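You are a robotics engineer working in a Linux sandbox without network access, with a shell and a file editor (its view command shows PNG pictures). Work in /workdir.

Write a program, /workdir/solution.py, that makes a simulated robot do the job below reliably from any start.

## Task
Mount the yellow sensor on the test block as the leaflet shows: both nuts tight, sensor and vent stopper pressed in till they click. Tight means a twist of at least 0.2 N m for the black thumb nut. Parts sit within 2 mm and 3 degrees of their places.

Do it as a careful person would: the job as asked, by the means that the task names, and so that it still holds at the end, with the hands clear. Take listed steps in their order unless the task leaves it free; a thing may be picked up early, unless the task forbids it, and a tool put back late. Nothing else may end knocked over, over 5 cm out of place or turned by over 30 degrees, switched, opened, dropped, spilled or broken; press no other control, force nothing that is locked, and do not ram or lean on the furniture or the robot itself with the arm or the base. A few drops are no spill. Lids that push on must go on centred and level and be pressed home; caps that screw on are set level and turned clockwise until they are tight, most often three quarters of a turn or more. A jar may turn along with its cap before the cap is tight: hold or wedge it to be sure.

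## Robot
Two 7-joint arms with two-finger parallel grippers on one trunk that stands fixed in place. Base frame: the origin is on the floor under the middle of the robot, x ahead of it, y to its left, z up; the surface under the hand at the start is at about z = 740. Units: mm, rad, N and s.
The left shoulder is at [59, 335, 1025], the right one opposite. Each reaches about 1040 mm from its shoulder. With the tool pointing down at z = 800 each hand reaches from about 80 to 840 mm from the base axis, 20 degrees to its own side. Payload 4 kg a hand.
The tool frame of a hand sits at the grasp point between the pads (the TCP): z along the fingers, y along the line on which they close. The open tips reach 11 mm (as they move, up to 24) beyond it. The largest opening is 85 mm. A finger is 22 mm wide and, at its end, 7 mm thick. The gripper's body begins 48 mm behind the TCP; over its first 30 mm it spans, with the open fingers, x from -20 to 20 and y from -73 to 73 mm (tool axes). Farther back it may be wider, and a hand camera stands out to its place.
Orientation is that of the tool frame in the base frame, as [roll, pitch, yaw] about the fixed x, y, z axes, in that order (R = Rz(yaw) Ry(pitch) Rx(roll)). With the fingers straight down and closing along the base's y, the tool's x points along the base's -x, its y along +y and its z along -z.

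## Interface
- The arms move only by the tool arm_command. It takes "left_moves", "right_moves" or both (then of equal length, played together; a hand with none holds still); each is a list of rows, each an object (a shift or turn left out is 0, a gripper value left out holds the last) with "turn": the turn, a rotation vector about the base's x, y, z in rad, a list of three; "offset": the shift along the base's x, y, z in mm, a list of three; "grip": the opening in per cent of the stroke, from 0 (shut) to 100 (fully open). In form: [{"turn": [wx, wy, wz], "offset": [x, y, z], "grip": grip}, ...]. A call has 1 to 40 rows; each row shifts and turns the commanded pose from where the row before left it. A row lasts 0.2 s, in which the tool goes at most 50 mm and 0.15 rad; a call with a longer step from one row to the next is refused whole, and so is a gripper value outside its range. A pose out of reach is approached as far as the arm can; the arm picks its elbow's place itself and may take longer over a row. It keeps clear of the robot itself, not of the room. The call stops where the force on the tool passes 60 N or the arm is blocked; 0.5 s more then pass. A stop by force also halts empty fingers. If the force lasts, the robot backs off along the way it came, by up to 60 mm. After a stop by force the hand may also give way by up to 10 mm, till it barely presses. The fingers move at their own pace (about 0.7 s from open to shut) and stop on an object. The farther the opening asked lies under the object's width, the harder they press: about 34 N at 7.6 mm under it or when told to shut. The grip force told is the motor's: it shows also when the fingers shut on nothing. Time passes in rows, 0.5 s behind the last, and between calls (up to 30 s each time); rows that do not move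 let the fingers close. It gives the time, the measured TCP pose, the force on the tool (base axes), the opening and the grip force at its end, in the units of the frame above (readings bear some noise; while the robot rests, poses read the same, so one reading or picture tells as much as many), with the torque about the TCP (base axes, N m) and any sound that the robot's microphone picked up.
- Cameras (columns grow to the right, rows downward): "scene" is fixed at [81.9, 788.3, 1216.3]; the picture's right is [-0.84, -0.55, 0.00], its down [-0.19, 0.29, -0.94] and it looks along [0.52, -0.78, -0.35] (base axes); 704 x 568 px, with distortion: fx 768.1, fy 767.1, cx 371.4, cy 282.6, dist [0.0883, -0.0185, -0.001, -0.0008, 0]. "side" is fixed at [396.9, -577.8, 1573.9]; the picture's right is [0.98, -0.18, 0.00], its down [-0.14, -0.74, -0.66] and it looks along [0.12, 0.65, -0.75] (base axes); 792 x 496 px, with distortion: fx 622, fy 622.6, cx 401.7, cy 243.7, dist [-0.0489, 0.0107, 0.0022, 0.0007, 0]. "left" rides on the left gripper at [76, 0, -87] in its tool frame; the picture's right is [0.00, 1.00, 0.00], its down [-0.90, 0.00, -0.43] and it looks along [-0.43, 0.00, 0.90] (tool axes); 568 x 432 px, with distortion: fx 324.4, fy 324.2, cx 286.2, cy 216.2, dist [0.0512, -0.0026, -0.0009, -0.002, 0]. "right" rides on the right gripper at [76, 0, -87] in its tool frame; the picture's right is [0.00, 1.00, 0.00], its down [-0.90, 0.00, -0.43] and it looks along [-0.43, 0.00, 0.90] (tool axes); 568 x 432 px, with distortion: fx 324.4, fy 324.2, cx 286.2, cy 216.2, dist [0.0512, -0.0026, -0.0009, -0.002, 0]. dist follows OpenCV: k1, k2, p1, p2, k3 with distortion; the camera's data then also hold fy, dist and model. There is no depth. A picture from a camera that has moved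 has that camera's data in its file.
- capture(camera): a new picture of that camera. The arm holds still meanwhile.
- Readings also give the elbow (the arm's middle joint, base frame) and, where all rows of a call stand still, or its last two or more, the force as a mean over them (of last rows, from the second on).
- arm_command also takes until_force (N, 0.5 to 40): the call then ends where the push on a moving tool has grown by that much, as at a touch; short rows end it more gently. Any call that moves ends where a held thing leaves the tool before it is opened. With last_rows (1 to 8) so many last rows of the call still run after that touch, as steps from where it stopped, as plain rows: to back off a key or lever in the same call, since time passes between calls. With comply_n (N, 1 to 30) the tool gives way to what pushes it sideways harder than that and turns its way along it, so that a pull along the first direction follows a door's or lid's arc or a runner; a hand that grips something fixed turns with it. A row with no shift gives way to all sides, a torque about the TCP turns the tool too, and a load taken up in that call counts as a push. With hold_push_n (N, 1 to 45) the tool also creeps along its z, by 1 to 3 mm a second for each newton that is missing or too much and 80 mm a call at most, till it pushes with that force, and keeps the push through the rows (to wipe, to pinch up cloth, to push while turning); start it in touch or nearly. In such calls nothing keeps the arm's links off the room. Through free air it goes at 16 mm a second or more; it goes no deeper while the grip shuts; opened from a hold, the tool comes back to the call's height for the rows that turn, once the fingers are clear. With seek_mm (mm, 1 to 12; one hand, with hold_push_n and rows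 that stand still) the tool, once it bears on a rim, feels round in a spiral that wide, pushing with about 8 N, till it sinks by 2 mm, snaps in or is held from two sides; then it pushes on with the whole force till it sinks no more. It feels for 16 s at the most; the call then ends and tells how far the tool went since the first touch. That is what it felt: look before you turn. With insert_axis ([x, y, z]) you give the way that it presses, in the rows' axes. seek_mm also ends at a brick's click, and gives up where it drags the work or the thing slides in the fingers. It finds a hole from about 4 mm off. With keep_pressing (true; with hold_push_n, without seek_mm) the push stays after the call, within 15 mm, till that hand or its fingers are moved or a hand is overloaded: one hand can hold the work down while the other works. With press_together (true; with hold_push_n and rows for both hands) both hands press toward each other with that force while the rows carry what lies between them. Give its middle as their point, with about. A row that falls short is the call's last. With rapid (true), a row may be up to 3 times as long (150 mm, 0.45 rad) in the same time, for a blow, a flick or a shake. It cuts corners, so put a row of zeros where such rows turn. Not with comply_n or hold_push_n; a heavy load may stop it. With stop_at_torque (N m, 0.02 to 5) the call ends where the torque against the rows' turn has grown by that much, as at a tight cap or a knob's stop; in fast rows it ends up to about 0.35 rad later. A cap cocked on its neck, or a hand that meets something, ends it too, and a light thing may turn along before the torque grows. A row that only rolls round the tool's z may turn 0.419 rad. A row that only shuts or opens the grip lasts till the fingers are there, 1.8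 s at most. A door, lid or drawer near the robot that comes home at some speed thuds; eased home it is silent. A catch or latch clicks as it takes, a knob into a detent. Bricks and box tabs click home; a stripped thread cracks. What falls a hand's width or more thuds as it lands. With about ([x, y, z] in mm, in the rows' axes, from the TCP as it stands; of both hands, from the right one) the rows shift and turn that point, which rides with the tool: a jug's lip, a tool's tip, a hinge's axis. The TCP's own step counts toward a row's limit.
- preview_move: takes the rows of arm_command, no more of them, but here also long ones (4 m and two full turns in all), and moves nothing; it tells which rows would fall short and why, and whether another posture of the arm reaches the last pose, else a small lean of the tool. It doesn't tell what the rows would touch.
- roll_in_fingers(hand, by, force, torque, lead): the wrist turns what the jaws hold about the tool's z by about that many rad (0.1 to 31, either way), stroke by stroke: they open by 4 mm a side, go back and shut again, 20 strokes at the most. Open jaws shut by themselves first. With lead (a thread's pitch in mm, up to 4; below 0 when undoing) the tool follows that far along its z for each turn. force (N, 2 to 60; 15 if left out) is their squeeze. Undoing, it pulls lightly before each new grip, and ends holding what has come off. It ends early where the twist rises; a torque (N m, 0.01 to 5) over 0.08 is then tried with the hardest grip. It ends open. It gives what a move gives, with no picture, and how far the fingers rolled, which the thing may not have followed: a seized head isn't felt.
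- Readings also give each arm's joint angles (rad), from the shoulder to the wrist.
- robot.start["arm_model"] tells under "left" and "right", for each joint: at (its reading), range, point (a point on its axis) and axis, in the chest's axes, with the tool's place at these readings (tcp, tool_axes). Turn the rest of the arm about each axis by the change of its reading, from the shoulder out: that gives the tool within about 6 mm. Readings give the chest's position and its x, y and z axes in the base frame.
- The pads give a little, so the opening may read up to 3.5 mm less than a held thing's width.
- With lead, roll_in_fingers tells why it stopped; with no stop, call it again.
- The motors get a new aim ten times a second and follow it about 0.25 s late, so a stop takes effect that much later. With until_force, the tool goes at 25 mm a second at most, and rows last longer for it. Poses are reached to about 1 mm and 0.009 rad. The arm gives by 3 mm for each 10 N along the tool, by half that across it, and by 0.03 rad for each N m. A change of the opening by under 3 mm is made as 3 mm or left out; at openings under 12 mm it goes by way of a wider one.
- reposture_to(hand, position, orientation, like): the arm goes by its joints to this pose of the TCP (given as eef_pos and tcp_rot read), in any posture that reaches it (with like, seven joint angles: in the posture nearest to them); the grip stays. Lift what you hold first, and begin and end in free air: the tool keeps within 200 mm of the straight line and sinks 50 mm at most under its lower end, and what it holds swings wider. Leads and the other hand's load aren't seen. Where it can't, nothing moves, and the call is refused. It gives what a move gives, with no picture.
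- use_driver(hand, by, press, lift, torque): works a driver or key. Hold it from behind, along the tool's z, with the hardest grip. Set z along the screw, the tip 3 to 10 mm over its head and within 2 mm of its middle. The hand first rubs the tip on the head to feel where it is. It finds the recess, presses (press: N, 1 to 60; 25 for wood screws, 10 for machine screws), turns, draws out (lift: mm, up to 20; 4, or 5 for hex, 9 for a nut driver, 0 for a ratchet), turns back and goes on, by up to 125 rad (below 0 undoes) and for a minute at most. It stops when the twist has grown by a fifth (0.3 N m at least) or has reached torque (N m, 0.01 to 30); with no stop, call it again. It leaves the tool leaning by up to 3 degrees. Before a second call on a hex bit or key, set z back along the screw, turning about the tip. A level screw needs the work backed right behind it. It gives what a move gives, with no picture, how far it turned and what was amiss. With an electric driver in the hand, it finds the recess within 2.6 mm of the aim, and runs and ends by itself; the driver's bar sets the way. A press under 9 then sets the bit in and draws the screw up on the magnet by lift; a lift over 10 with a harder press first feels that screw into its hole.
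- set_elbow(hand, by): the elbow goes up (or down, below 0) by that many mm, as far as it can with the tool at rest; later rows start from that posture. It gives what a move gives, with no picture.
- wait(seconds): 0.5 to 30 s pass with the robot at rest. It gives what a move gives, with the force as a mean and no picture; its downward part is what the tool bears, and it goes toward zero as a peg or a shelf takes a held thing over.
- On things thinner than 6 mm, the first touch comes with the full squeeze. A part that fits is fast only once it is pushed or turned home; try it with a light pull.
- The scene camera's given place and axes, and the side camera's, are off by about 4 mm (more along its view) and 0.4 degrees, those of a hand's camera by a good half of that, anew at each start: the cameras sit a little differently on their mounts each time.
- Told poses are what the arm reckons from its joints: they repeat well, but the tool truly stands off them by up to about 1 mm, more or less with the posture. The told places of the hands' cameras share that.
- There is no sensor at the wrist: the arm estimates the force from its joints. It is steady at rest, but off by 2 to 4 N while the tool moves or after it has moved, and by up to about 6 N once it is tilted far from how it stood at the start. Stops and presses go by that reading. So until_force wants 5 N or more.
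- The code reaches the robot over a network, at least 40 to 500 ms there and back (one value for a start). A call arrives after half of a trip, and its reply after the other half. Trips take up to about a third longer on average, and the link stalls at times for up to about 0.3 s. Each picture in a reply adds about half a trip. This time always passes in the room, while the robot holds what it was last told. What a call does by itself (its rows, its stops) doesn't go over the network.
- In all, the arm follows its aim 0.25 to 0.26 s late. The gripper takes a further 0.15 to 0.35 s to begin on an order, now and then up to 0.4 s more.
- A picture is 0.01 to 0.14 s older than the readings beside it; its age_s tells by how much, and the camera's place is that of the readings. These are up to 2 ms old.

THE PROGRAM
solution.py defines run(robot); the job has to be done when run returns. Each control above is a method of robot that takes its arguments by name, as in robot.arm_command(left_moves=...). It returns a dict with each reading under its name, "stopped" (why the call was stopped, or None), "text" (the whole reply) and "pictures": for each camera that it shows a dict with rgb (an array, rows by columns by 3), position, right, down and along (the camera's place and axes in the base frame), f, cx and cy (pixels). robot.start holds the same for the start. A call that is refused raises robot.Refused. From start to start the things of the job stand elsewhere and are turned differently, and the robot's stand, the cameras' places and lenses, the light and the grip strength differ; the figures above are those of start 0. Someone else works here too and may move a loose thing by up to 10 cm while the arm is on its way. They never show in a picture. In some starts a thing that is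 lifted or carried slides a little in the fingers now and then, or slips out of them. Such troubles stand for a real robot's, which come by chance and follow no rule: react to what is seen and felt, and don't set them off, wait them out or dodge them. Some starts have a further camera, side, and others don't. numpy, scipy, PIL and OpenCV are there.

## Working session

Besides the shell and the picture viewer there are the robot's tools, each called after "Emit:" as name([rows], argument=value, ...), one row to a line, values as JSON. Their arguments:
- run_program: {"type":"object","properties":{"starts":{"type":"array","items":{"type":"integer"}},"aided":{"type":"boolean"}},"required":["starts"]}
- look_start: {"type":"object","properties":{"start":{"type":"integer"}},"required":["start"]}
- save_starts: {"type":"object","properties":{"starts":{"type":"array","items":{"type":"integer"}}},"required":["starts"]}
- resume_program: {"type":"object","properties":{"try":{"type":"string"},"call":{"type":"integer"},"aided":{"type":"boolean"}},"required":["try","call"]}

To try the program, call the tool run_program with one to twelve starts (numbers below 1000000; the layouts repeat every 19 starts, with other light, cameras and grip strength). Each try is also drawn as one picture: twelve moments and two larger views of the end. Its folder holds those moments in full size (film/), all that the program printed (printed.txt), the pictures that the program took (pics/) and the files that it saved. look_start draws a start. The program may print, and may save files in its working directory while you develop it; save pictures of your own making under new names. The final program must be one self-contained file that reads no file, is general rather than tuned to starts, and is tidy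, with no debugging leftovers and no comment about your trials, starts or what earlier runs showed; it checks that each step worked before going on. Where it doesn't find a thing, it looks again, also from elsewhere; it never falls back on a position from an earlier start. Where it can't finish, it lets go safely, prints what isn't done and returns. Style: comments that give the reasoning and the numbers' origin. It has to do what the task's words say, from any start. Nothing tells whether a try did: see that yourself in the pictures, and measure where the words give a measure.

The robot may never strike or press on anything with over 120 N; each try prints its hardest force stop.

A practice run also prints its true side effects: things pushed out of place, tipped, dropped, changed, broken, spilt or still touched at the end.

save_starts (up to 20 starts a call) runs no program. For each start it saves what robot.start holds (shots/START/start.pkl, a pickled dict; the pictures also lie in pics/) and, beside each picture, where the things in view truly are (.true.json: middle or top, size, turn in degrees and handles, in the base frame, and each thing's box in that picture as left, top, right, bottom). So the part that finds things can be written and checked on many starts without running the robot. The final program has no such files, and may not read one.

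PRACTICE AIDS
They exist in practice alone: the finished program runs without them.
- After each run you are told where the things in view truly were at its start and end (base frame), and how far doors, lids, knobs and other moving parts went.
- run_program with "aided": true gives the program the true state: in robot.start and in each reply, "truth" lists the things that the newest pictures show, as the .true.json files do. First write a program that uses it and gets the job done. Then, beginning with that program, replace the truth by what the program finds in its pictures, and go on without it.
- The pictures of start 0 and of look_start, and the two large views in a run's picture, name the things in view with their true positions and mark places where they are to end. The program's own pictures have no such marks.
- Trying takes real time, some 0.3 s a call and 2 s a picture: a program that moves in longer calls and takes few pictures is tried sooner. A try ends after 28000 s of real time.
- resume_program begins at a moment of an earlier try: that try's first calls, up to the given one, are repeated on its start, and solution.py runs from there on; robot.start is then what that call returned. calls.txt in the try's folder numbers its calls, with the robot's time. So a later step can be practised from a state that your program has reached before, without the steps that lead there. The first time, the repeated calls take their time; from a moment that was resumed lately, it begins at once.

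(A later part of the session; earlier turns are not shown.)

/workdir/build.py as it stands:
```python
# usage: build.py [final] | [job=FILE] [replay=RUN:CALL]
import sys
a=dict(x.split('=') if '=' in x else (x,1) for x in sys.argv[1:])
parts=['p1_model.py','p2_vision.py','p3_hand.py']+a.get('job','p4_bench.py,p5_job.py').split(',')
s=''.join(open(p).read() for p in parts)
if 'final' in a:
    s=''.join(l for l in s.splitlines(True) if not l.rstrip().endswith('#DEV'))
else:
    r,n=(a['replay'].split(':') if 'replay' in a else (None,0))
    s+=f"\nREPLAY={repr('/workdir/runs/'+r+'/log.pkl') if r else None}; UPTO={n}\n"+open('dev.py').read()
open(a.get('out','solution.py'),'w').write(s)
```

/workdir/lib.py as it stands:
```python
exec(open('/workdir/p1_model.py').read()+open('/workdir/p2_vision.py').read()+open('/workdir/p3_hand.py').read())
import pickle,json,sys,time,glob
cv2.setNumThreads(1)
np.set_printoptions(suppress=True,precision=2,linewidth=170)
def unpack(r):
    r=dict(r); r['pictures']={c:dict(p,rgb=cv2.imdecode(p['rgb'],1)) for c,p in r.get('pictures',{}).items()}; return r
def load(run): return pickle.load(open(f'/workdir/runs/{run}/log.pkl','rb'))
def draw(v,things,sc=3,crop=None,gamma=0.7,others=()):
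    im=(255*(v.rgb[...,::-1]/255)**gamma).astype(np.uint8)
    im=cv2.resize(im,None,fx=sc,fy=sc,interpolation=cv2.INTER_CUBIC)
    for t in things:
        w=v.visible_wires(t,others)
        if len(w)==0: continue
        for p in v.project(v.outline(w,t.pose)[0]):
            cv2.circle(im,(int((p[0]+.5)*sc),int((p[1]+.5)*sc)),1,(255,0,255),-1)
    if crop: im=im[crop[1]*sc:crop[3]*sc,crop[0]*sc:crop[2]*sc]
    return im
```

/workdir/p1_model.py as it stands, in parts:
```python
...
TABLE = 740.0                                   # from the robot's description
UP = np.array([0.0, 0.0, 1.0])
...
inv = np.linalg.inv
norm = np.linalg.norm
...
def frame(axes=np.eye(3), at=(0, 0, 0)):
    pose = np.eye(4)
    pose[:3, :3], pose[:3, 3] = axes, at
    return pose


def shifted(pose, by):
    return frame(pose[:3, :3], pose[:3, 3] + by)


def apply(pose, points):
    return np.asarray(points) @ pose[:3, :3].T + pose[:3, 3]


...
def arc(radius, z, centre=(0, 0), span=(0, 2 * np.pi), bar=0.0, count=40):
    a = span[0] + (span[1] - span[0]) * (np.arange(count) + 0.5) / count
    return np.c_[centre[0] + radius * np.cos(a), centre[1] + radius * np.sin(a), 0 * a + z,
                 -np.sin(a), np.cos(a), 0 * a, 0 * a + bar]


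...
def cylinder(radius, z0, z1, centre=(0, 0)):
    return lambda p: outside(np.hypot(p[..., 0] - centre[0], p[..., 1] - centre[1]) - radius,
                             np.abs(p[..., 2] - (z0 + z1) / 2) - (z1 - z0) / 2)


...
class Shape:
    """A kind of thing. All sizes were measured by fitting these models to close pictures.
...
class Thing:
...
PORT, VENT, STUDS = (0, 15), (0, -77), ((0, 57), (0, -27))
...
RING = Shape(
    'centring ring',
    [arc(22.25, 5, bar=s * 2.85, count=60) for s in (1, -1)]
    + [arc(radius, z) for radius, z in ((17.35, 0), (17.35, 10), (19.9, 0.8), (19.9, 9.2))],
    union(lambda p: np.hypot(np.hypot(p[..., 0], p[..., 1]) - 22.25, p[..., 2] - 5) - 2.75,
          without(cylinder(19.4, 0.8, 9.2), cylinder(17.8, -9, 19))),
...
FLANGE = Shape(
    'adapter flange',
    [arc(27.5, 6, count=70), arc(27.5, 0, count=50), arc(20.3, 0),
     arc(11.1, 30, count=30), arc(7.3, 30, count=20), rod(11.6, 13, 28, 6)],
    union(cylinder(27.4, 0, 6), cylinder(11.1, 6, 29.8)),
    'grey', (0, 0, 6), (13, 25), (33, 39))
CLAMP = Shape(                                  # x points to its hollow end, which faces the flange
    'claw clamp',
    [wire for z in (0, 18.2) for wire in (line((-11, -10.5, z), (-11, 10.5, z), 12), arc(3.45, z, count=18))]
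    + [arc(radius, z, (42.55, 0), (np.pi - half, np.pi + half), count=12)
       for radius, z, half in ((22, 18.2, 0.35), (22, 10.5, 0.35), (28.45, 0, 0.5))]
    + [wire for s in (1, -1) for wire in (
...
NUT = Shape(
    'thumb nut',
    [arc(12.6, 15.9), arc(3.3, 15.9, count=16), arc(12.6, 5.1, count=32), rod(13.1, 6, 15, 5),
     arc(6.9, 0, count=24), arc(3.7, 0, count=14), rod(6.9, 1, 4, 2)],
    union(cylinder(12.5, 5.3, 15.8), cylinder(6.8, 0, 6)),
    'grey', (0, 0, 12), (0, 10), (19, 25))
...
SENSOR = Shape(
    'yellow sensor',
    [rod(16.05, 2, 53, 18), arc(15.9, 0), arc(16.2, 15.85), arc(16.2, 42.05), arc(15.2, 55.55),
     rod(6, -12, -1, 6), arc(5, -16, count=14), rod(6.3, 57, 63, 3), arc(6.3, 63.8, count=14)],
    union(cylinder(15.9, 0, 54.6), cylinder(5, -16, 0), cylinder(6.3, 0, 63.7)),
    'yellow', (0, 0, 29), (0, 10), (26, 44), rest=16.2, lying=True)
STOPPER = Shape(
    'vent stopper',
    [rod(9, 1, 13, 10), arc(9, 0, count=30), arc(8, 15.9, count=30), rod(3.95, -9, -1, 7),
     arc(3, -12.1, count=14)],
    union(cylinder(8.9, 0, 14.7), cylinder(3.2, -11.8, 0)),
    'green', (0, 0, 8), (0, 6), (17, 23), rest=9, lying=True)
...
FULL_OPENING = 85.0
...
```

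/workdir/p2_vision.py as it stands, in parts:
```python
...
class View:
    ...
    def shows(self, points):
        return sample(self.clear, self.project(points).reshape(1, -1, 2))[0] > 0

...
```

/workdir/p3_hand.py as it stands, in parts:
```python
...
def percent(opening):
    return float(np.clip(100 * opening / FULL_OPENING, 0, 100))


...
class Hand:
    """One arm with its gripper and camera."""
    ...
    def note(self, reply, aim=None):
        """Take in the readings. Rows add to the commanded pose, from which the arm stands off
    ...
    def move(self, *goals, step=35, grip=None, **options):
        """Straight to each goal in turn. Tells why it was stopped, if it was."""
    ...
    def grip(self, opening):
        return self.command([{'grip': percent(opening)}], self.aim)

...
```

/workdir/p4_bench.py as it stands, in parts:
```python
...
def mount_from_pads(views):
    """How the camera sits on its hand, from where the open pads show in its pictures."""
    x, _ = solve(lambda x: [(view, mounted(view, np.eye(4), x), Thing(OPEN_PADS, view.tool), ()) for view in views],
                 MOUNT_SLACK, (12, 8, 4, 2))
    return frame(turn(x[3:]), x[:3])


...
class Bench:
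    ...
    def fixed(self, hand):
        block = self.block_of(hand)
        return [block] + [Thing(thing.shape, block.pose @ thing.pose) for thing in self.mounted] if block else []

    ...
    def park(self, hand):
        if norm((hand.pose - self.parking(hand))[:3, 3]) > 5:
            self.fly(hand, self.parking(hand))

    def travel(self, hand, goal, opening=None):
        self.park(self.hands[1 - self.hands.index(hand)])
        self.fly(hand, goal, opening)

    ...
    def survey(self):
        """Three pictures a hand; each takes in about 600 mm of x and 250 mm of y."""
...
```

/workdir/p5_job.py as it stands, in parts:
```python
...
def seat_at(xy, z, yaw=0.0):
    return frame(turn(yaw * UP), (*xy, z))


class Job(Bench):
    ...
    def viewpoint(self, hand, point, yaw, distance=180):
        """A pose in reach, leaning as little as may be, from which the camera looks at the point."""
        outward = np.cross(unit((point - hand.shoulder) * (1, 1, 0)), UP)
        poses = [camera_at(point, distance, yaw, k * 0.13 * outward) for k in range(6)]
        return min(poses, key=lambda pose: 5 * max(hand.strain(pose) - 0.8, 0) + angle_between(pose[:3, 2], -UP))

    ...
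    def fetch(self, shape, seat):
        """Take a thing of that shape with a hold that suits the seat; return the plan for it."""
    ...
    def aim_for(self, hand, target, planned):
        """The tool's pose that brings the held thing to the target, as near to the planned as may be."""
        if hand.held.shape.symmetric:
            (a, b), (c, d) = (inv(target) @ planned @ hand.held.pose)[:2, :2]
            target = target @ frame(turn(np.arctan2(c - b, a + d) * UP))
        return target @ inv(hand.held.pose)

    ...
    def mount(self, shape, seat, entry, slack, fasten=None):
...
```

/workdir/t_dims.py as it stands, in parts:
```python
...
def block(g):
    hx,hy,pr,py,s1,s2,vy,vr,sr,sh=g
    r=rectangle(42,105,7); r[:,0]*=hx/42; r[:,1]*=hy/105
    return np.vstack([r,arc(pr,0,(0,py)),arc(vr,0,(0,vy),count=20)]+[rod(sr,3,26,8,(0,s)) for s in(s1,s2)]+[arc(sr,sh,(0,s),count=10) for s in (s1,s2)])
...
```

```bash
cd /workdir && for r in 015_start0 015_start2 016_start3 016_start6 016_start7 016_start8 016_start11 016_start12; do echo == $r; awk '/centring ring (left|right)|adapter flange (left|right)|claw clamp (left|right)/{p=1} /thumb nut (left|right)/{p=0} p' runs/$r/trace.txt | grep -E "lowered|seek|sits" | head -14 | cut -c1-150; done
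```

```text
== 015_start0
[41]   lowered [-0.44 -0.17  0.79] [-3.3 -0.6  4.4]
[45]   sits 0.74 [ 0.06  0.03 -1.26] [-0.18 -0.5   0.  ] (631,130,776 y-57 t0)
[55]   lowered [ 0.61 -0.1  -0.7 ] [ 1.4 -0.4  1.2]
[59]   sits 0.7 [ 1.18  0.03 -0.44] [0.02 0.06 0.  ] (631,130,793 y-177 t0)
[91]   lowered [-0.47  0.29  9.75] [0.2 0.5 1. ]
[92]   seek [-1.27 -0.21 -0.55] [0.7 1.3 0.4] it sank and bears again, or is held from
[96]   sits 0.96 [-0.08 -0.55 -0.46] [ 0.04  0.18 -0.34] (373,-19,749 y-64 t180) (629,167,783 y90 t0)
[120]   lowered [-0.39 -0.62  9.06] [ 0.2 -1.3 -0.6]
[121]   seek [-1.69 -0.32 -0.44] [ 2.1 -0.8  1.1] it sank and bears again, or is held from
[125]   sits 0.95 [-0.03  0.57 -1.06] [-0.04 -0.47 -0.34] (629,95,783 y-90 t0) (629,167,783 y90 t0)
== 015_start2
[54]   lowered [-0.16  0.6   2.53] [0.  1.4 1.3]
[58]   sits 0.81 [-0.47  0.87 -0.36] [-0.16 -0.43  0.  ] (580,-19,776 y-52 t0)
[69]   lowered [ 0.29 -0.8   5.07] [1.4 0.4 0.4]
[70]   seek [-3.11 -3.1   1.87] [1.5 2.1 5.5] 
[71]   seek [-1.11 -0.8   1.57] [-2.4 -2.2  5.9] 
[76]   lowered [2.1  1.72 4.37] [2.7 1.  2. ]
[77]   seek [-2.2  -2.58  2.77] [0.3 1.6 0.5] it sank and bears again, or is held from
[78]   seek [-3.6  -1.28  2.37] [ 2.7 -1.9  5.6] 
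[83]   lowered [ 0.67 -0.59 -1.58] [-1.   0.7 -0.6]
[87]   sits 0.66 [ 1.7   0.61 -0.02] [-0.02  0.23 -0.  ] (582,-19,793 y-42 t0)
[98]   lowered [0.51 0.02 9.87] [-2.7  0.8  1.9]
[99]   seek [-0.29 -1.38  0.07] [-1.4  1.7  2.7]  it sank and bears again, or is held fro
[103]   sits 0.93 [ 0.36 -0.54 -0.23] [0.15 0.2  0.73] (709,-98,749 y-29 t0) (579,16,783 y90 t0)
[113]   lowered [ 0.16 -0.08 10.49] [-1.9  1.5  1.6]
== 016_start3
[41]   lowered [-0.08  0.15  0.89] [-2.2  1.1  4.8]
[45]   sits 0.77 [-0.96 -0.26 -0.79] [ 0.28 -0.46 -0.  ] (579,130,776 y31 t0)
[56]   lowered [0.51 0.5  0.23] [-2.   1.   3.1]
[60]   sits 0.66 [-0.07  0.87  0.05] [-0.19  0.24  0.  ] (580,131,793 y174 t0)
[71]   lowered [0.18 0.44 0.02] [-2.9  0.7  4.5]
[75]   sits 0.94 [-0.12 -0.27 -0.07] [-0.01 -0.52 -0.05] (580,167,783 y90 t0) (716,-115,749 y-169 t0)
[86]   lowered [ 0.59 -0.04  0.38] [-1.1  1.1  3.6]
[90]   sits 0.95 [ 0.12  0.14 -0.28] [-0.16  0.13  0.02] (580,167,783 y90 t0) (580,95,783 y-90 t0)
== 016_start6
[50]   lowered [ 0.33 -0.13  3.33] [-0.2 -1.   2. ]
[54]   sits 0.8 [ 0.04 -0.52 -0.51] [-0.3  -0.14 -0.  ] (630,-21,776 y23 t0)
[64]   lowered [ 0.14  0.38 -0.68] [-1.3 -0.3  2.6]
[68]   sits 0.8 [-0.21 -0.43 -0.11] [ 0.06 -0.12  0.  ] (630,-20,793 y-90 t0)
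[91]   lowered [ 0.01  0.43 10.82] [ 0.9 -0.4  0.9]
[92]   seek [0.61 0.13 0.32] [ 0.4 -0.4  0.6]  it sank and bears again, or is held fro
[96]   sits 0.95 [ 0.42 -0.27 -0.39] [0.01 0.32 0.18] (630,16,783 y90 t0) (766,-157,749 y-99 t0)
[118]   lowered [0.4  0.46 8.77] [ 1.  -0.7  0.7]
[119]   seek [-0.2  -0.24 -0.43] [2.7 0.4 1. ]  it sank and bears again, or is held fro
[123]   sits 0.95 [-0.56  0.53 -0.53] [-0.21 -0.3  -0.13] (630,16,783 y90 t0) (629,-56,783 y-90 t0)
== 016_start7
[41]   lowered [-0.14 -0.25  3.14] [-0.3 -0.2  2.2]
[45]   sits 0.78 [-0.48  0.03 -0.72] [ 0.42 -0.24  0.  ] (580,-119,776 y144 t0)
[56]   lowered [ 0.45 -0.52 -0.03] [ 2.5 -0.9  2.5]
[60]   sits 0.76 [ 0.74  0.16 -0.12] [0.15 0.05 0.  ] (581,-120,793 y-69 t0)
[71]   lowered [-0.04  0.43  8.83] [0.5 0.5 1.1]
[72]   seek [-0.84  1.33 -0.07] [ 2.3 -0.5  1.9] it sank and bears again, or is held from
[76]   sits 0.96 [-0.36 -0.54 -0.14] [ 0.06 -0.17  0.51] (579,-83,783 y90 t0) (378,-332,749 y10 t0)
[99]   lowered [ 0.19  0.13 10.98] [ 0.2 -0.2  1.1]
[100]   seek [-0.51 -1.37  0.58] [-0.1  0.   3. ]  it sank and bears again, or is held fro
[104]   sits 0.96 [-0.82  0.33 -0.01] [0.07 0.26 0.27] (579,-83,783 y90 t0) (580,-156,783 y-90 t0)
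== 016_start8
[41]   lowered [-0.79 -0.42  0.24] [-1.6 -0.6  2.1]
[45]   sits 0.71 [ 0.05  0.26 -1.39] [ 0.22 -0.43 -0.  ] (581,-69,776 y-47 t0)
[55]   lowered [-0.16  0.31 -0.78] [0.4 0.7 0.6]
[59]   sits 0.72 [ 1.05  1.31 -0.24] [ 0.23 -0.26 -0.  ] (581,-68,793 y54 t0)
[72]   lowered [ 1.36  0.12 31.7 ] [-0.3 -0.3  0.8]
[73]   seek [-1.24 -1.58 10.9 ] [0.2 0.3 1.9]  it sank and bears again, or is held fro
[74]   seek [-1.14 -1.18  1.  ] [ 0.5 -0.8  1.1]  it sank and bears again, or is held fro
[78]   sits 0.97 [-0.28 -0.49  0.04] [ 0.05 -0.28  0.11] (586,-263,749 y163 t0) (579,-33,783 y90 t0)
[88]   lowered [ 0.21  0.31 34.78] [ 0.5 -0.2  1.2]
[93]   lowered [-0.36 -0.23 34.54] [ 0.5 -0.1  2.3]
[98]   lowered [ 0.11  0.21 34.34] [-0.3 -1.4  1.7]
== 016_start11
[41]   lowered [ 0.16 -0.65  1.49] [-2.9  0.6  7.5]
[45]   sits 0.76 [-0.07 -0.38 -0.62] [0.55 0.05 0.  ] (580,30,776 y176 t0)
[55]   lowered [ 0.36 -0.15 -0.64] [0.4 0.6 2.3]
[59]   sits 0.78 [ 1.09  0.6  -0.21] [ 0.31 -0.1   0.  ] (581,31,793 y-161 t0)
[72]   lowered [ 0.89  0.68 30.14] [ 0.  -0.2  0. ]
[73]   seek [-0.31 -0.72 -0.06] [-0.2  0.2  0.2]  it sank and bears again, or is held fro
[77]   sits 0.95 [ 0.36  0.57 -0.3 ] [0.03 0.17 0.04] (376,-128,749 y61 t0) (581,66,783 y90 t0)
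[88]   lowered [-0.23 -0.3   9.56] [-1.5  1.   1.5]
[89]   seek [-1.23 -0.8  -1.14] [0.5 0.2 1.6] it sank and bears again, or is held from
[93]   sits 0.96 [-0.42  0.5  -0.2 ] [ 0.02  0.09 -0.15] (579,-6,783 y-90 t0) (581,66,783 y90 t0)
== 016_start12
[41]   lowered [-0.24  0.17  2.83] [-1.5 -0.7  0.1]
[45]   sits 0.75 [ 0.34 -0.56 -0.28] [ 0.48  0.11 -0.  ] (580,80,776 y-117 t0)
[55]   lowered [ 0.43 -0.19 -0.61] [-1.7  0.2  2.3]
[59]   sits 0.82 [ 0.91 -0.64 -0.04] [ 0.37 -0.01 -0.  ] (581,79,793 y-109 t0)
[115]   lowered [-0.44 -0.45  9.74] [-0.7 -0.2  1.7]
[116]   seek [-1.34 -0.05 -1.36] [-0.7  0.2  0.1] it sank and bears again, or is held from
[120]   sits 0.97 [ 0.44 -0.68 -0.52] [0.07 0.3  0.01] (494,3,755 y133 t90) (579,116,783 y90 t0)
```

```bash
cd /workdir && grep -h -A1 DROPPED runs/01[56]_*/printed.txt | cut -c1-200; cat x_rim.py | head -50; cat runs/018_start7/trace.txt | tail -22 | cut -c1-200
```

```text
[66] DROPPED claw clamp [428.16 -25.7  844.4 ] block [631. 115.] (358,-29,758 y-66 t127) (766,5,749 y-40 t0)
[103] DROPPED claw clamp [448.35  12.93 843.4 ] block [631. 115.] (370,-172,751 y-139 t6) (629,167,783 y90 t0)
[133] DROPPED thumb nut [ 530.01 -160.52  776.25] block [631. 115.] (754,-143,748 y97 t0) (590,-185,748 y-44 t0)
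[158]   PICK FAILED None 33.6 [-0.15  0.24 -0.74] (726,-228,748 y94 t0) (532,-160,748 y-46 t0)
--
[43] DROPPED centring ring [629.43  82.54 785.63] block [630.  64.] (629,81,776 y148 t1)
Not done: the centring ring was not found
--
[66] DROPPED claw clamp [493.06  61.06 825.71] block [581.  65.] (494,3,755 y132 t89) (807,-198,749 y107 t0)
[69]   THEN (494,3,755 y133 t90) (807,-198,749 y107 t0)
[90] DROPPED claw clamp [537.55 -51.5  831.3 ] block [581.  65.] (494,3,755 y133 t90) (538,-93,749 y23 t0)
[93]   THEN (494,3,755 y133 t90) (538,-93,749 y23 t0)
import numpy as np
def run(robot):
    s=robot.start
    h=min(('left','right'),key=lambda h:s[h+'_eef_pos'][2])
    T=lambda r,n:[t for t in r.get('truth',[]) if n in t['name']]
    r=robot.arm_command(**{h+'_moves':[{'offset':[0,0,3]}]})
    p0=np.array(r[h+'_eef_pos']); f=np.array(T(r,'flange')[0]['centre'])
    out=np.array([0,np.sign(p0[1]-f[1]),0]); lat=np.array([1,0,0])
    for o,l in ((1.2,0),(0,0),(2.5,0),(1.2,1.2),(1.2,-1.2),(-1,0),(1.2,0)):
        g=p0+o*out+l*lat
        r=robot.arm_command(**{h+'_moves':[{'offset':(g-np.array(r[h+'_eef_pos'])).tolist()}]})
        a=np.array(r[h+'_eef_pos']); fa=r[h+'_contact_force']
        r=robot.arm_command(**{h+'_moves':[{'offset':[0,0,-1.5]}]*7},until_force=6)
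        c=max(T(r,'clamp'),key=lambda t:t['centre'][2]); F=T(r,'flange')[0]
        print(o,l,(a-p0).round(1),fa,'->',(np.array(r[h+'_eef_pos'])-p0).round(1),bool(r['stopped']),c['centre'],c['yaw'],c['tilt'],F['centre'],F['tilt'])
        r=robot.arm_command(**{h+'_moves':[{'offset':[0,0,p0[2]-r[h+'_eef_pos'][2]]}]})cat: runs/018_start7/trace.txt: No such file or directory
```

```bash
cd /workdir && cat > x_drop.py <<'EOF'


# experiment: open the fingers somewhere along each carry, then take the pictures a search would take
BLOB = Shape('blob', [arc(25, 0)], cylinder(22, -12, 16))
def run(robot):
    job = Job(robot); job.last_seen = np.array([600, 0, TABLE])
    stored = []; look0 = Hand.look; cmd0 = Hand.command; S = {'drop': False}
    def look(s):
        v = look0(s); stored.append((s, s.aim.copy(), v, REC.n)); return v
    Hand.look = look
    job.survey()
    Hand.look = look0
    rng = np.random.default_rng(int(abs(robot.start['pictures']['left']['f']) * 1000))
    def command(s, rows, aim=None, **o):
        if S['drop'] and s.held and len(rows) > 3:
            S['drop'] = False
            k = int(rng.integers(int(len(rows) * 0.35), len(rows)))
            rows = rows[:k + 3]; rows[max(k - 1, 0)]['grip'] = percent(s.opening + 14)
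            s.note(robot.arm_command(**{s.side + '_moves': rows}))
            raise Dropped
        return cmd0(s, rows, aim, **o)
    Hand.command = command
    out = []; keep = rng.random() < 0.6
    steps = [(RING, seat_at(PORT, -3.3), 3, 3.5), (FLANGE, seat_at(PORT, 4), 3, 1.5), (CLAMP, seat_at(STUDS[0], 0, -np.pi / 2), 30, 2), (CLAMP, seat_at(STUDS[1], 0, np.pi / 2), 30, 2),
             (NUT, seat_at(STUDS[0], 25), 5, 1), (NUT, seat_at(STUDS[1], 25), 5, 1), (STOPPER, seat_at(VENT, 0), 12, 5), (SENSOR, seat_at(PORT, 34), 16, 4)]
    try:
      for shape, seat, entry, slack in steps:
        try:
            if shape in (RING, FLANGE) and keep:
                job.mount(shape, seat, entry, slack); continue
            plan = job.fetch(shape, seat); hand = plan.hand
            job.park(job.hands[1 - job.hands.index(hand)])
            tr = [t for t in REC.last['truth'] if shape.name in t['name']]
            name = min(tr, key=lambda t: norm(np.array(t['centre']) - hand.pose[:3, 3]))
            S['drop'] = True
            job.travel(hand, shifted(job.aim_for(hand, hand.block.pose @ seat, plan.place), (entry + 12) * UP))
            hand.grip(hand.opening + 14); raise Dropped
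        except Dropped:
            hand = next(h for h in job.hands if h.held); S['drop'] = False
        except Trouble as t:
            print(t); continue
        lost = apply(hand.pose, hand.held.middle); hand.held = None
        hand.move(shifted(hand.pose, 50 * UP))
        ring = np.array([[lost[0] + x, lost[1] + y, TABLE + 15] for x in range(-100, 101, 25) for y in range(-100, 101, 25)])
        wide = []
        for h, pose, v, n in sorted(stored, key=lambda r: -r[2].shows(ring).mean())[:2]:
            job.travel(h, pose, FULL_OPENING); h.look(); wide.append((n, REC.n, h.side))
        tr = [t for t in REC.last['truth'] if shape.name in t['name']]
        known = [t.middle for t in job.loose if t.shape is shape] + [t.middle for t in job.fixed(hand) if t.shape is BLOB and t.pose[3, 3] == 1 and False] + [o['truth']['centre'] for o in out if o['name'] == shape.name]
        tr = [t for t in tr if all(norm((np.array(t['centre']) - k)[:2]) > 12 for k in known)]
        if not tr:
            print(shape.name, 'lost from', lost); continue
        t = tr[0]; c = np.array(t['centre']); close = []
        if c[2] > 730:
            h = job.hands[int(c[1] < 0)]; anchor = c + np.r_[rng.normal(0, 3, 2), 0]
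            for side in (1, -1):
                job.travel(h, job.viewpoint(h, anchor, side * h.sign * np.pi / 2), FULL_OPENING); h.look(); close.append((REC.n, h.side))
            t = min([t for t in REC.last['truth'] if shape.name in t['name']], key=lambda t: norm(t['centre'] - c))
        out.append(dict(name=shape.name, lost=lost, wide=wide, close=close, truth=t, all=REC.last['truth'], mounts={h.side: h.mount_error for h in job.hands}, blocks={h.side: h.block.pose for h in job.hands if h.block},
                        mounted=[(m.shape.name, m.pose) for m in job.mounted], loose=[(m.shape.name, m.pose) for m in job.loose], clutter=job.clutter))
        print(shape.name[-5:], (lost - job.block.middle).round(), '->', (t['centre'] - job.block.middle).round(), t['tilt'])
        job.mounted.append(Thing(BLOB, inv(job.block.pose) @ frame(at=t['centre'])))
    finally:
        _pk.dump(out, open('drops.pkl', 'wb'))
EOF
python3 build.py job=p4_bench.py,p5_job.py,x_drop.py && python3 -c "import solution"
```

```text
(no output)
```

Emit:
run_program(starts=[1,3,4,8,10,16], aided=true)

```text
start 1: the program ran to its end; ended at 548 s after 238 calls; force stops 0; side effects: none; picture: runs/020_start1/film.png
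truly, at the start (base frame, mm): centring ring middle [598.0, 299.0, 745.0], turned 165.0 degrees; adapter flange middle [521.0, 110.0, 755.0], turned 71.0 degrees; claw clamp middle [790.0, -56.0, 749.0], turned 123.0 degrees; claw clamp middle [536.0, -226.0, 749.0], turned -44.0 degrees; black thumb nut middle [544.0, 19.0, 748.0], turned 21.0 degrees; black thumb nut middle [704.0, -222.0, 748.0], turned -175.0 degrees; yellow sensor middle [684.0, 323.0, 756.0], turned 61.0 degrees; vent stopper middle [674.0, 360.0, 749.0], turned 86.0 degrees; red scrap tray middle [660.0, 560.0, 754.0], turned -90.0 degrees
truly, at the end (base frame, mm): centring ring middle [630.0, 80.0, 776.0], turned 148.0 degrees; adapter flange middle [631.0, 79.0, 793.0], turned 35.0 degrees; claw clamp middle [611.0, 1.0, 783.0], turned -132.0 degrees; claw clamp middle [655.0, 129.0, 789.0], turned 85.0 degrees; black thumb nut middle [566.0, 77.0, 752.0], turned -77.0 degrees; black thumb nut middle [559.0, 15.0, 748.0], turned -84.0 degrees; yellow sensor middle [510.0, 238.0, 756.0], turned -153.0 degrees; vent stopper middle [674.0, 360.0, 749.0], turned 86.0 degrees; sensor stand middle [770.0, 190.0, 751.0], turned -90.0 degrees; silver end plate middle [480.0, -610.0, 755.0], turned -90.0 degrees; red scrap tray middle [660.0, 560.0, 754.0], turned -90.0 degrees; black middle plate middle [480.0, -730.0, 745.0], turned -90.0 degrees; thin stator middle [580.0, -730.0, 749.0], turned -90.0 degrees
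[53] DROPPED adapter flange [598.25  88.36 822.09] block [630.  64.] (513,112,755 y35 t0)
[56]   THEN (513,112,755 y35 t0)
clamp [-1. 52. 57.] -> [25. 65. 14.] 90
clamp [ -8. -39.  61.] -> [-19. -63.   8.] 0
b nut [-15.  14.  58.] -> [-65. -47. -20.] 128
b nut [ -0. -26.  53.] -> [-64.  13. -23.] 90
vent stopper lost from [469.36 320.25 782.16]
ensor [-81. 129.  55.] -> [-120.  174.  -19.] 90
cpu 51 calls 238

start 3: the program ran to its end; ended at 422 s after 180 calls; force stops 0; side effects: none; picture: runs/020_start3/film.png
truly, at the start (base frame, mm): centring ring middle [606.0, 397.0, 745.0], turned 62.0 degrees; adapter flange middle [386.0, 175.0, 755.0], turned -159.0 degrees; claw clamp middle [672.0, 48.0, 749.0], turned -107.0 degrees; claw clamp middle [716.0, -115.0, 749.0], turned -169.0 degrees; black thumb nut middle [462.0, 58.0, 748.0], turned 178.0 degrees; black thumb nut middle [656.0, -127.0, 748.0], turned 30.0 degrees; yellow sensor middle [605.0, 282.0, 756.0], turned -169.0 degrees; vent stopper middle [453.0, 357.0, 749.0], turned -61.0 degrees; red scrap tray middle [610.0, 610.0, 754.0], turned -90.0 degrees; sensor stand middle [720.0, 240.0, 751.0], turned -90.0 degrees
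truly, at the end (base frame, mm): centring ring middle [579.0, 130.0, 776.0], turned 61.0 degrees; adapter flange middle [579.0, 130.0, 793.0], turned -174.0 degrees; claw clamp middle [579.0, 166.0, 783.0], turned 86.0 degrees; claw clamp middle [709.0, 9.0, 749.0], turned -101.0 degrees; black thumb nut middle [401.0, 107.0, 752.0], turned 3.0 degrees; black thumb nut middle [603.0, 24.0, 782.0], turned 61.0 degrees; yellow sensor middle [563.0, 550.0, 756.0], turned -136.0 degrees; vent stopper middle [499.0, 261.0, 754.0], turned -65.0 degrees; red scrap tray middle [623.0, 648.0, 754.0], turned -96.0 degrees; silver end plate middle [430.0, -560.0, 755.0], turned -90.0 degrees; black middle plate middle [430.0, -680.0, 745.0], turned -90.0 degrees; sensor stand middle [720.0, 240.0, 751.0], turned -90.0 degrees; thin stator middle [530.0, -680.0, 749.0], turned -90.0 degrees; filter dome middle [770.0, 860.0, 778.0], turned -90.0 degrees; thick stator middle [630.0, -680.0, 753.0], turned -90.0 degrees; new filter element middle [600.0, 970.0, 768.0], turned -90.0 degrees
clamp [ 0. 52. 57.] -> [-0. 51.  8.] 0
clamp [ -2. -21.  61.] -> [ 130. -106.  -26.] 180
b nut [-14.  42.  57.] -> [-178.   -8.  -23.] 90
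b nut [  0. -28.  54.] -> [ 24. -91.   7.] 180
opper [-66.  91.  55.] -> [-80. 146. -21.] 180
ensor [ 11. 100.  68.] -> [-16. 435. -19.] 90
cpu 42 calls 180

start 4: the program ran to its end; ended at 792 s after 329 calls; force stops 0; side effects: none; picture: runs/020_start4/film.png
truly, at the start (base frame, mm): centring ring middle [452.0, 69.0, 745.0], turned 10.0 degrees; adapter flange middle [699.0, 71.0, 755.0], turned -57.0 degrees; claw clamp middle [775.0, 92.0, 749.0], turned 89.0 degrees; claw clamp middle [580.0, -109.0, 749.0], turned -29.0 degrees; black thumb nut middle [767.0, -290.0, 748.0], turned -98.0 degrees; black thumb nut middle [747.0, -40.0, 748.0], turned -29.0 degrees; yellow sensor middle [585.0, 336.0, 756.0], turned 62.0 degrees; vent stopper middle [761.0, 172.0, 749.0], turned 103.0 degrees; sensor stand middle [720.0, 190.0, 751.0], turned -90.0 degrees
truly, at the end (base frame, mm): centring ring middle [580.0, 80.0, 776.0], turned -3.0 degrees; adapter flange middle [581.0, 80.0, 793.0], turned -88.0 degrees; claw clamp middle [787.0, 119.0, 755.0], turned 70.0 degrees; claw clamp middle [581.0, 106.0, 799.0], turned 98.0 degrees; black thumb nut middle [652.0, -151.0, 748.0], turned 111.0 degrees; black thumb nut middle [747.0, -40.0, 748.0], turned -29.0 degrees; yellow sensor middle [666.0, 252.0, 756.0], turned 6.0 degrees; vent stopper middle [493.0, 186.0, 749.0], turned 59.0 degrees; sensor stand middle [720.0, 190.0, 751.0], turned -90.0 degrees; sensor leaflet middle [921.0, 112.0, 873.0], turned -90.0 degrees; silver end plate middle [430.0, -610.0, 755.0], turned -90.0 degrees; red scrap tray middle [610.0, 560.0, 754.0], turned -90.0 degrees; black middle plate middle [430.0, -730.0, 745.0], turned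 -90.0 degrees; thin stator middle [530.0, -730.0, 749.0], turned -90.0 degrees; thick stator middle [630.0, -730.0, 753.0], turned -90.0 degrees
clamp [-1. 52. 57.] -> [ 1. 41. 24.] 64
[102]   PICK FAILED None 42.0 [ 1.41  0.02 -0.33] (777,98,755 y83 t64) (581,107,799 y99 t64)
[153]   PICK FAILED None 42.0 [-1.01 -2.19 -0.16] (777,99,755 y82 t64) (581,107,799 y99 t64)
[204]   PICK FAILED None 42.0 [-0.04  0.73 -0.56] (779,101,755 y77 t64) (581,107,799 y99 t64)
[217]   PICK FAILED None 41.6 [0.57 0.27 0.44] (781,105,755 y75 t64) (581,107,799 y99 t64)
[226]   PICK FAILED None 41.6 [-0.45 -0.63 -0.36] (783,109,755 y72 t64) (581,107,799 y99 t64)
[235]   PICK FAILED None 41.6 [ 0.14  0.14 -1.06] (785,114,755 y71 t64) (581,107,799 y99 t64)
[244]   PICK FAILED None 42.0 [-0.17 -0.65 -0.36] (787,119,755 y70 t64) (581,107,799 y99 t64)
the claw clamp could not be picked up
the thumb nut lies where no hand can take it
b nut [ 11. -48.  54.] -> [  72. -217.  -27.] 180
opper [-26. -12.  62.] -> [-87. 120. -26.] 91
ensor [-4. 26. 99.] -> [ 86. 186. -19.] 90
cpu 92 calls 329

start 8: the program ran to its end; ended at 337 s after 143 calls; force stops 0; side effects: none; picture: runs/020_start8/film.png
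truly, at the start (base frame, mm): centring ring middle [633.0, 76.0, 745.0], turned -32.0 degrees; adapter flange middle [392.0, -75.0, 755.0], turned 51.0 degrees; claw clamp middle [586.0, -263.0, 749.0], turned 163.0 degrees; claw clamp middle [633.0, -351.0, 749.0], turned -137.0 degrees; black thumb nut middle [698.0, -104.0, 748.0], turned 37.0 degrees; black thumb nut middle [733.0, -263.0, 748.0], turned 70.0 degrees; yellow sensor middle [538.0, 179.0, 756.0], turned -121.0 degrees; vent stopper middle [680.0, 182.0, 749.0], turned -11.0 degrees; sensor stand middle [720.0, 40.0, 751.0], turned -90.0 degrees; red scrap tray middle [610.0, 410.0, 754.0], turned -90.0 degrees
truly, at the end (base frame, mm): centring ring middle [581.0, -69.0, 776.0], turned -48.0 degrees; adapter flange middle [581.0, -69.0, 793.0], turned 65.0 degrees; claw clamp middle [578.0, -41.0, 799.0], turned 82.0 degrees; claw clamp middle [595.0, -170.0, 783.0], turned -99.0 degrees; black thumb nut middle [698.0, -103.0, 748.0], turned 37.0 degrees; black thumb nut middle [726.0, -105.0, 748.0], turned 81.0 degrees; yellow sensor middle [378.0, -160.0, 756.0], turned 126.0 degrees; vent stopper middle [680.0, 182.0, 749.0], turned -11.0 degrees; red scrap tray middle [610.0, 410.0, 754.0], turned -90.0 degrees; sensor stand middle [720.0, 40.0, 751.0], turned -90.0 degrees
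[53] DROPPED adapter flange [458.32 -71.9  794.89] block [580. -84.] (393,-75,755 y53 t0)
[56]   THEN (393,-75,755 y53 t0)
clamp [ 0. 51. 57.] -> [-2. 43. 24.] 67
clamp [  0. -25.  61.] -> [ 15. -86.   8.] 0
the thumb nut lies where no hand can take it
b nut [ 17. -44.  54.] -> [146. -21. -27.] 180
the vent stopper lies where no hand can take it
ensor [-0. 14. 98.] -> [-202.  -76.  -19.] 90
cpu 41 calls 143

start 10: the program ran to its end; ended at 521 s after 194 calls; force stops 0; side effects: none; picture: runs/020_start10/film.png
truly, at the start (base frame, mm): centring ring middle [434.0, -46.0, 745.0], turned -161.0 degrees; adapter flange middle [461.0, 231.0, 755.0], turned -172.0 degrees; claw clamp middle [454.0, 52.0, 749.0], turned 65.0 degrees; claw clamp middle [705.0, 90.0, 749.0], turned 150.0 degrees; black thumb nut middle [451.0, 120.0, 748.0], turned -122.0 degrees; black thumb nut middle [731.0, -153.0, 748.0], turned -98.0 degrees; yellow sensor middle [574.0, 240.0, 756.0], turned 74.0 degrees; vent stopper middle [647.0, 160.0, 749.0], turned -166.0 degrees
truly, at the end (base frame, mm): centring ring middle [580.0, 30.0, 776.0], turned -158.0 degrees; adapter flange middle [580.0, 30.0, 793.0], turned 171.0 degrees; claw clamp middle [450.0, 106.0, 757.0], turned -99.0 degrees; claw clamp middle [436.0, -46.0, 755.0], turned -89.0 degrees; black thumb nut middle [448.0, 133.0, 748.0], turned -116.0 degrees; black thumb nut middle [716.0, 0.0, 752.0], turned 106.0 degrees; yellow sensor middle [499.0, 212.0, 756.0], turned -107.0 degrees; vent stopper middle [486.0, -19.0, 749.0], turned 90.0 degrees; sensor stand middle [693.0, 216.0, 751.0], turned -97.0 degrees; red scrap tray middle [610.0, 510.0, 754.0], turned -90.0 degrees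; silver end plate middle [430.0, -660.0, 755.0], turned -90.0 degrees; black middle plate middle [430.0, -780.0, 745.0], turned -90.0 degrees; sensor leaflet middle [889.0, 62.0, 873.0], turned -88.0 degrees; thin stator middle [530.0, -780.0, 749.0], turned -90.0 degrees
clamp [-0. 52. 57.] -> [-129.   91.  -18.] 146
clamp [ -1. -21.  61.] -> [-143.  -61.  -20.] 90
b nut [25. 19. 58.] -> [-131.  118.  -27.] 0
the thumb nut lies where no hand can take it
opper [  1. -76.  58.] -> [-93. -34. -26.] 91
ensor [-58. 155.  55.] -> [-80. 197. -19.] 90
cpu 48 calls 194

start 16: the program ran to its end; ended at 367 s after 154 calls; force stops 0; side effects: none; picture: runs/020_start16/film.png
truly, at the start (base frame, mm): centring ring middle [688.0, 396.0, 745.0], turned -123.0 degrees; adapter flange middle [687.0, 70.0, 755.0], turned 89.0 degrees; claw clamp middle [672.0, -293.0, 749.0], turned -73.0 degrees; claw clamp middle [468.0, -232.0, 749.0], turned 26.0 degrees; black thumb nut middle [657.0, -214.0, 748.0], turned -21.0 degrees; black thumb nut middle [678.0, -113.0, 748.0], turned 174.0 degrees; yellow sensor middle [376.0, 277.0, 756.0], turned -17.0 degrees; vent stopper middle [518.0, 174.0, 749.0], turned -113.0 degrees
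truly, at the end (base frame, mm): centring ring middle [580.0, 80.0, 776.0], turned -156.0 degrees; adapter flange middle [579.0, 80.0, 793.0], turned 90.0 degrees; claw clamp middle [598.0, -16.0, 783.0], turned -88.0 degrees; claw clamp middle [580.0, 116.0, 783.0], turned 91.0 degrees; black thumb nut middle [595.0, -11.0, 800.0], turned -13.0 degrees; black thumb nut middle [707.0, 25.0, 748.0], turned 103.0 degrees; yellow sensor middle [381.0, 149.0, 756.0], turned 50.0 degrees; vent stopper middle [518.0, 174.0, 749.0], turned -113.0 degrees; silver end plate middle [430.0, -610.0, 755.0], turned -90.0 degrees; sensor stand middle [720.0, 190.0, 751.0], turned -90.0 degrees; black middle plate middle [430.0, -730.0, 745.0], turned -90.0 degrees; thin stator middle [530.0, -730.0, 749.0], turned -90.0 degrees; thick stator middle [630.0, -730.0, 753.0], turned -90.0 degrees
clamp [ 0. 52. 57.] -> [ 1. 51.  8.] 0
clamp [  5. -45.  60.] -> [ 19. -81.   8.] 0
b nut [18. 14. 57.] -> [128. -40. -27.] 180
b nut [  0. -26.  53.] -> [ 16. -76.  25.] 0
the vent stopper lies where no hand can take it
ensor [-110.  122.   29.] -> [-198.   84.  -19.] 90
cpu 37 calls 154
```

```bash
cd /workdir && cat > t_moved.py <<'EOF'
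import pickle,sys,numpy as np
for run in sys.argv[1:]:
    log=pickle.load(open(f'runs/{run}/log.pkl','rb')); last={}
    for n,(name,k,r) in enumerate(log):
        for t in r.get('truth',[]):
            if any(w in t['name'] for w in ('leaflet','stand','tray','plate','stator','dome','filter')):
                key=t['name']; c=np.array(t['centre'])
                if key in last and np.linalg.norm(c-last[key][1])>2 and np.linalg.norm(c-last[key][1])<200:
                    print(run,key,last[key][0],last[key][1],'->',n,c,t['yaw'],name,r.get('left_eef_pos'),r.get('right_eef_pos'))
                last[key]=(n,c)
EOF
python3 t_moved.py $(ls runs | grep -E "^0(15|16|20)_") | cut -c1-220; grep -n "" runs/020_start4/trace.txt | sed -n '8,22p' | cut -c1-200
```

```text
020_start3 red scrap tray 169 [610. 610. 754.] -> 170 [623. 648. 754.] -96.0 arm_command [379.8, 480.5, 1019.3] [586.4, 207.9, 856.5]
8:[47]   sits 0.86 [0.5  0.39 0.12] [0.37 0.57 0.  ] (580,80,776 y-3 t0)
9:[50]   refit adapter flange 0.14 [-1.83 -0.45  0.01]
10:[50]   refit claw clamp 0.89 [-3.93 -4.73 -0.02]
11:[50]   refit vent stopper 0.68 [-4.07 -5.33 -0.  ]
12:[50]   refit thumb nut 0.78 [-2.87 -3.99 -0.  ]
13:[50]   found adapter flange [696.27  17.76 746.88] 0.82
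14:[52]   refit claw clamp 0.85 [-2.64 -0.92 -0.01]
15:[52] adapter flange left 1.94 [694.02  17.28 746.85] 0.82 stage [440. -80.] [682.     1.12   2.33]
16:[55]   grip 22.0 18.2
17:[58]   in hand 0.29 [ 7.3  -0.02  1.91] free 0.29 -13.7 w 22.0 true [-7.8  4.1 -1.8] (440,-80,779 y-87 t0)
18:[65]   refit adapter flange 0.23 [ 3.79 -1.37  0.88]
19:[65]   found adapter flange [449.54 -80.8  746.88] 0.66
20:[65] adapter flange right 0.01 [449.54 -80.8  746.88] 0.66 stage None [468.52   0.63   2.04]
21:[68]   grip 22.8 18.1
22:[71]   in hand 0.69 [ 0.07 -0.04  0.59] free 0.69 -0.4 w 22.8 true [1.1 0.8 0.7] (580,81,808 y-87 t0)
```

View /workdir/runs/020_start4/film.png

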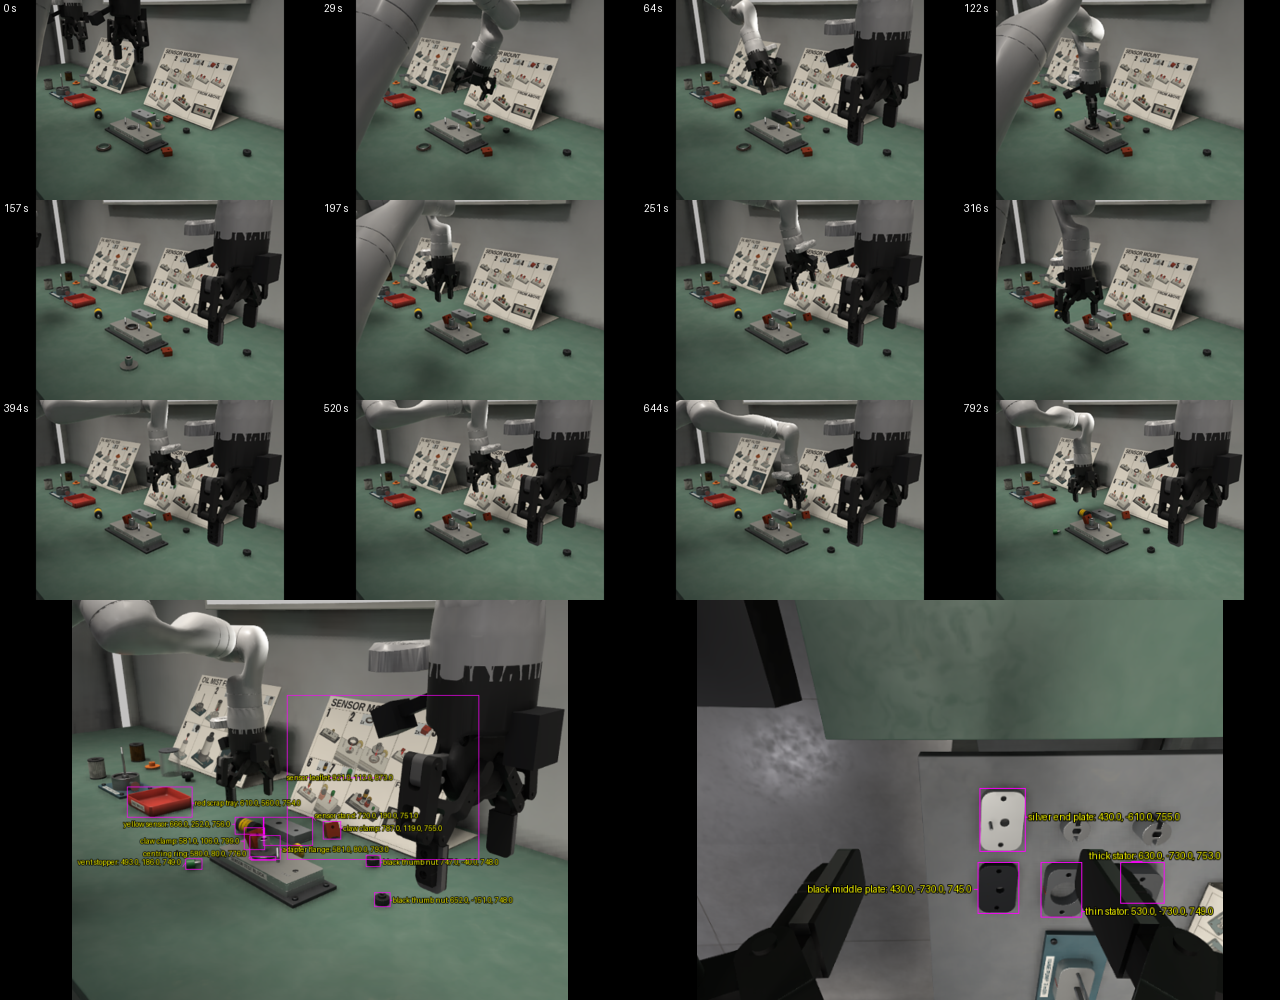

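```bash
cd /workdir && python3 - <<'EOF'
import json,glob
for s in (10,4,16):
    seen={}
    for f in glob.glob(f'shots/{s}/**/*.true.json',recursive=True):
        d=json.load(open(f)); d=d if isinstance(d,list) else d.get('things',d)
        for t in d:
            if any(w in t['name'] for w in ('leaflet','stand')): seen[t['name']]=(t['centre'],t['yaw'])
    print(s,seen)
EOF
head -3 runs/020_start*/trace.txt | grep -E "==>|calib" | cut -c1-170; cat t_cal3.py | head -60
```

```text
10 {}
4 {'sensor stand': ([720.0, 190.0, 751.0], -90.0)}
16 {}
==> runs/020_start1/trace.txt <==
[23] right calibrated 0.8939799549682618 [-0.18 -0.11  0.02] [-1.23  1.37 -0.38] block [629.63  64.41 774.32]
[32] left calibrated 0.888769433256467 [-0.17 -0.07  0.03] [-0.88  1.23 -0.66] block [629.85  64.36 774.61]
==> runs/020_start10/trace.txt <==
[23] right calibrated 0.9032122295718923 [ 0.49 -0.44 -0.28] [-3.18 -2.05  1.08] block [579.45  14.75 774.6 ]
[32] left calibrated 0.46252477786684904 [-0.23  0.39 -0.01] [ 4.03  0.98 -2.33] block [578.33  17.25 775.2 ]
==> runs/020_start16/trace.txt <==
[23] right calibrated 0.8778447896102353 [ 0.31 -0.07 -0.01] [-0.89 -1.98  1.25] block [578.83  65.96 774.45]
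[32] left calibrated 0.8957855551709861 [-0.09 -0.06 -0.01] [-0.77  0.62 -0.21] block [579.09  65.27 775.  ]
==> runs/020_start3/trace.txt <==
[23] right calibrated 0.8958977401410478 [ 0.02 -0.07  0.01] [-0.91  0.02  0.29] block [578.51 116.52 774.69]
[32] left calibrated 0.8918645022384829 [-0.45 -0.11  0.01] [-1.36  3.   -1.48] block [579.48 114.95 774.69]
==> runs/020_start4/trace.txt <==
[23] right calibrated 0.8637161574077129 [-0.08 -0.03  0.01] [-0.39  0.83  0.19] block [580.33  66.03 774.89]
[32] left calibrated 0.47727235517064537 [-1.74 -0.73  0.26] [-7.32 15.59 -0.31] block [580.02  63.3  774.1 ]
==> runs/020_start8/trace.txt <==
[23] right calibrated 0.8590023837867191 [-0.12 -0.09  0.01] [-1.07  1.07 -0.28] block [581.07 -85.79 774.7 ]
[32] left calibrated 0.8589049800285595 [ 0.26 -0.17  0.04] [-1.66 -1.91  0.77] block [580.22 -83.76 774.88]
exec(open('lib.py').read()); exec(open('p4_bench.py').read())
RUNS=['015_start0','015_start1','015_start2']+[f'016_start{k}' for k in range(3,13)]
def views(run,h):
    L=load(run); caps=[(n,k['camera']) for n,(name,k,r) in enumerate(L) if name=='capture'][:14]
    return [View(unpack(L[n][2])['pictures'][h],L[n-1][2][h+'_width'],np.eye(4)) for n,c in caps if c==h]
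def pads(tip=7.7,inn=42.4,far=42.7,out=49.1,rub=43.9,back=-27.5,xf=-11,tip2=9.75,out2=49.1,x=11):
    return Shape('p',[line(a*np.array([1,s,1]),b*np.array([1,s,1]),n) for s in (1,-1) for a,b,n in (
        ((11,44.5,tip),(11,48,tip),8),((8,inn,tip2),(-7,inn,tip2),10),((xf,far,7),(xf,far,-20),12),((11,out,7),(11,out2,-25),12),
        ((11,rub,6),(11,rub,-25),12),((11,44.6,back),(11,48.3,back),8))],None)
if __name__=='__main__':
  import inspect
  p0=np.array(pads.__defaults__,float); names=list(inspect.signature(pads).parameters)
  obs=[]
  for run in RUNS:
    for h in ('left','right'):
        V=views(run,h)[1:6:2]; res=[]
        for m in ((0,0,0),(0,0,-4),(0,0,4),(0,2,0),(0,-2,0)):
            m0=frame(at=m); x,s=solve(lambda x:[(v,mounted(v,m0,x),Thing(OPEN_PADS,v.tool),()) for v in V],MOUNT_SLACK,(12,8,4,2)); res.append((s,np.r_[x[:3]+m,x[3:]]))
        s,x=max(res,key=lambda r:r[0])
        if s>.755:
            for v in V: v.rgb=v.colours=None
            obs.append((V,x))
  print(len(obs)); p=p0.copy(); X=np.array([o[1] for o in obs]); sp=np.array(MOUNT_SLACK)
  for reach in (4,3,2,2,1.5,1.5):
    A=np.eye(len(p))/.5**2; g=(p-p0)/.5**2; back=[]; sup=[]; S=[pads(*p)]+[pads(*(p+1e-3*e)) for e in np.eye(len(p))]; per=[]
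    for (V,_),x in zip(obs,X):
        m=[];Jp=[];Jx=[];w=[]
        for v in V:
            v.camera=mounted(v,np.eye(4),x); px,nr,tr=v.find_edges(S[0].wires,v.tool,reach)
            f=lambda s,xx:((v.project(apply(v.tool,s.wires[:,:3]),mounted(v,np.eye(4),xx))-px)*nr).sum(1)
            mm=f(S[0],x); m.append(mm); w.append(tr/(1+(mm/.6)**2)); per.append(tr*np.exp(-.5*(mm/.8)**2))
            Jp.append(np.array([(f(s,x)-mm)/1e-3 for s in S[1:]]).T); Jx.append(np.array([(f(S[0],x+1e-3*sp*e)-mm)/1e-3 for e in np.eye(6)]).T)
        m,w,Jp,Jx=map(np.concatenate,(m,w,Jp,Jx)); w=w/10
        B=inv(Jx.T@(Jx*w[:,None])+np.eye(6)); C=Jp.T@(Jx*w[:,None]); gx=Jx.T@(w*m)+x/sp
        A+=Jp.T@(Jp*w[:,None])-C@B@C.T; g+=Jp.T@(w*m)-C@B@gx; back.append((B,C,gx))
    dp=-np.linalg.solve(A,g); p=p+dp
    for k,b in enumerate(back): X[k]+=-(b[0]@(b[2]+b[1].T@dp))*sp
  print(' '.join(f'{n}={a:.2f}' for n,a in zip(names,p)),np.mean(per)); per=np.mean(per,0)
  print([round(a.mean(),2) for a in np.split(per,np.cumsum([8,10,12,12,12,8]*2)[:-1])])
  print('mount mean',X.mean(0)*[1,1,1,1e3,1e3,1e3],'sd',X.std(0)*[1,1,1,1e3,1e3,1e3])
```

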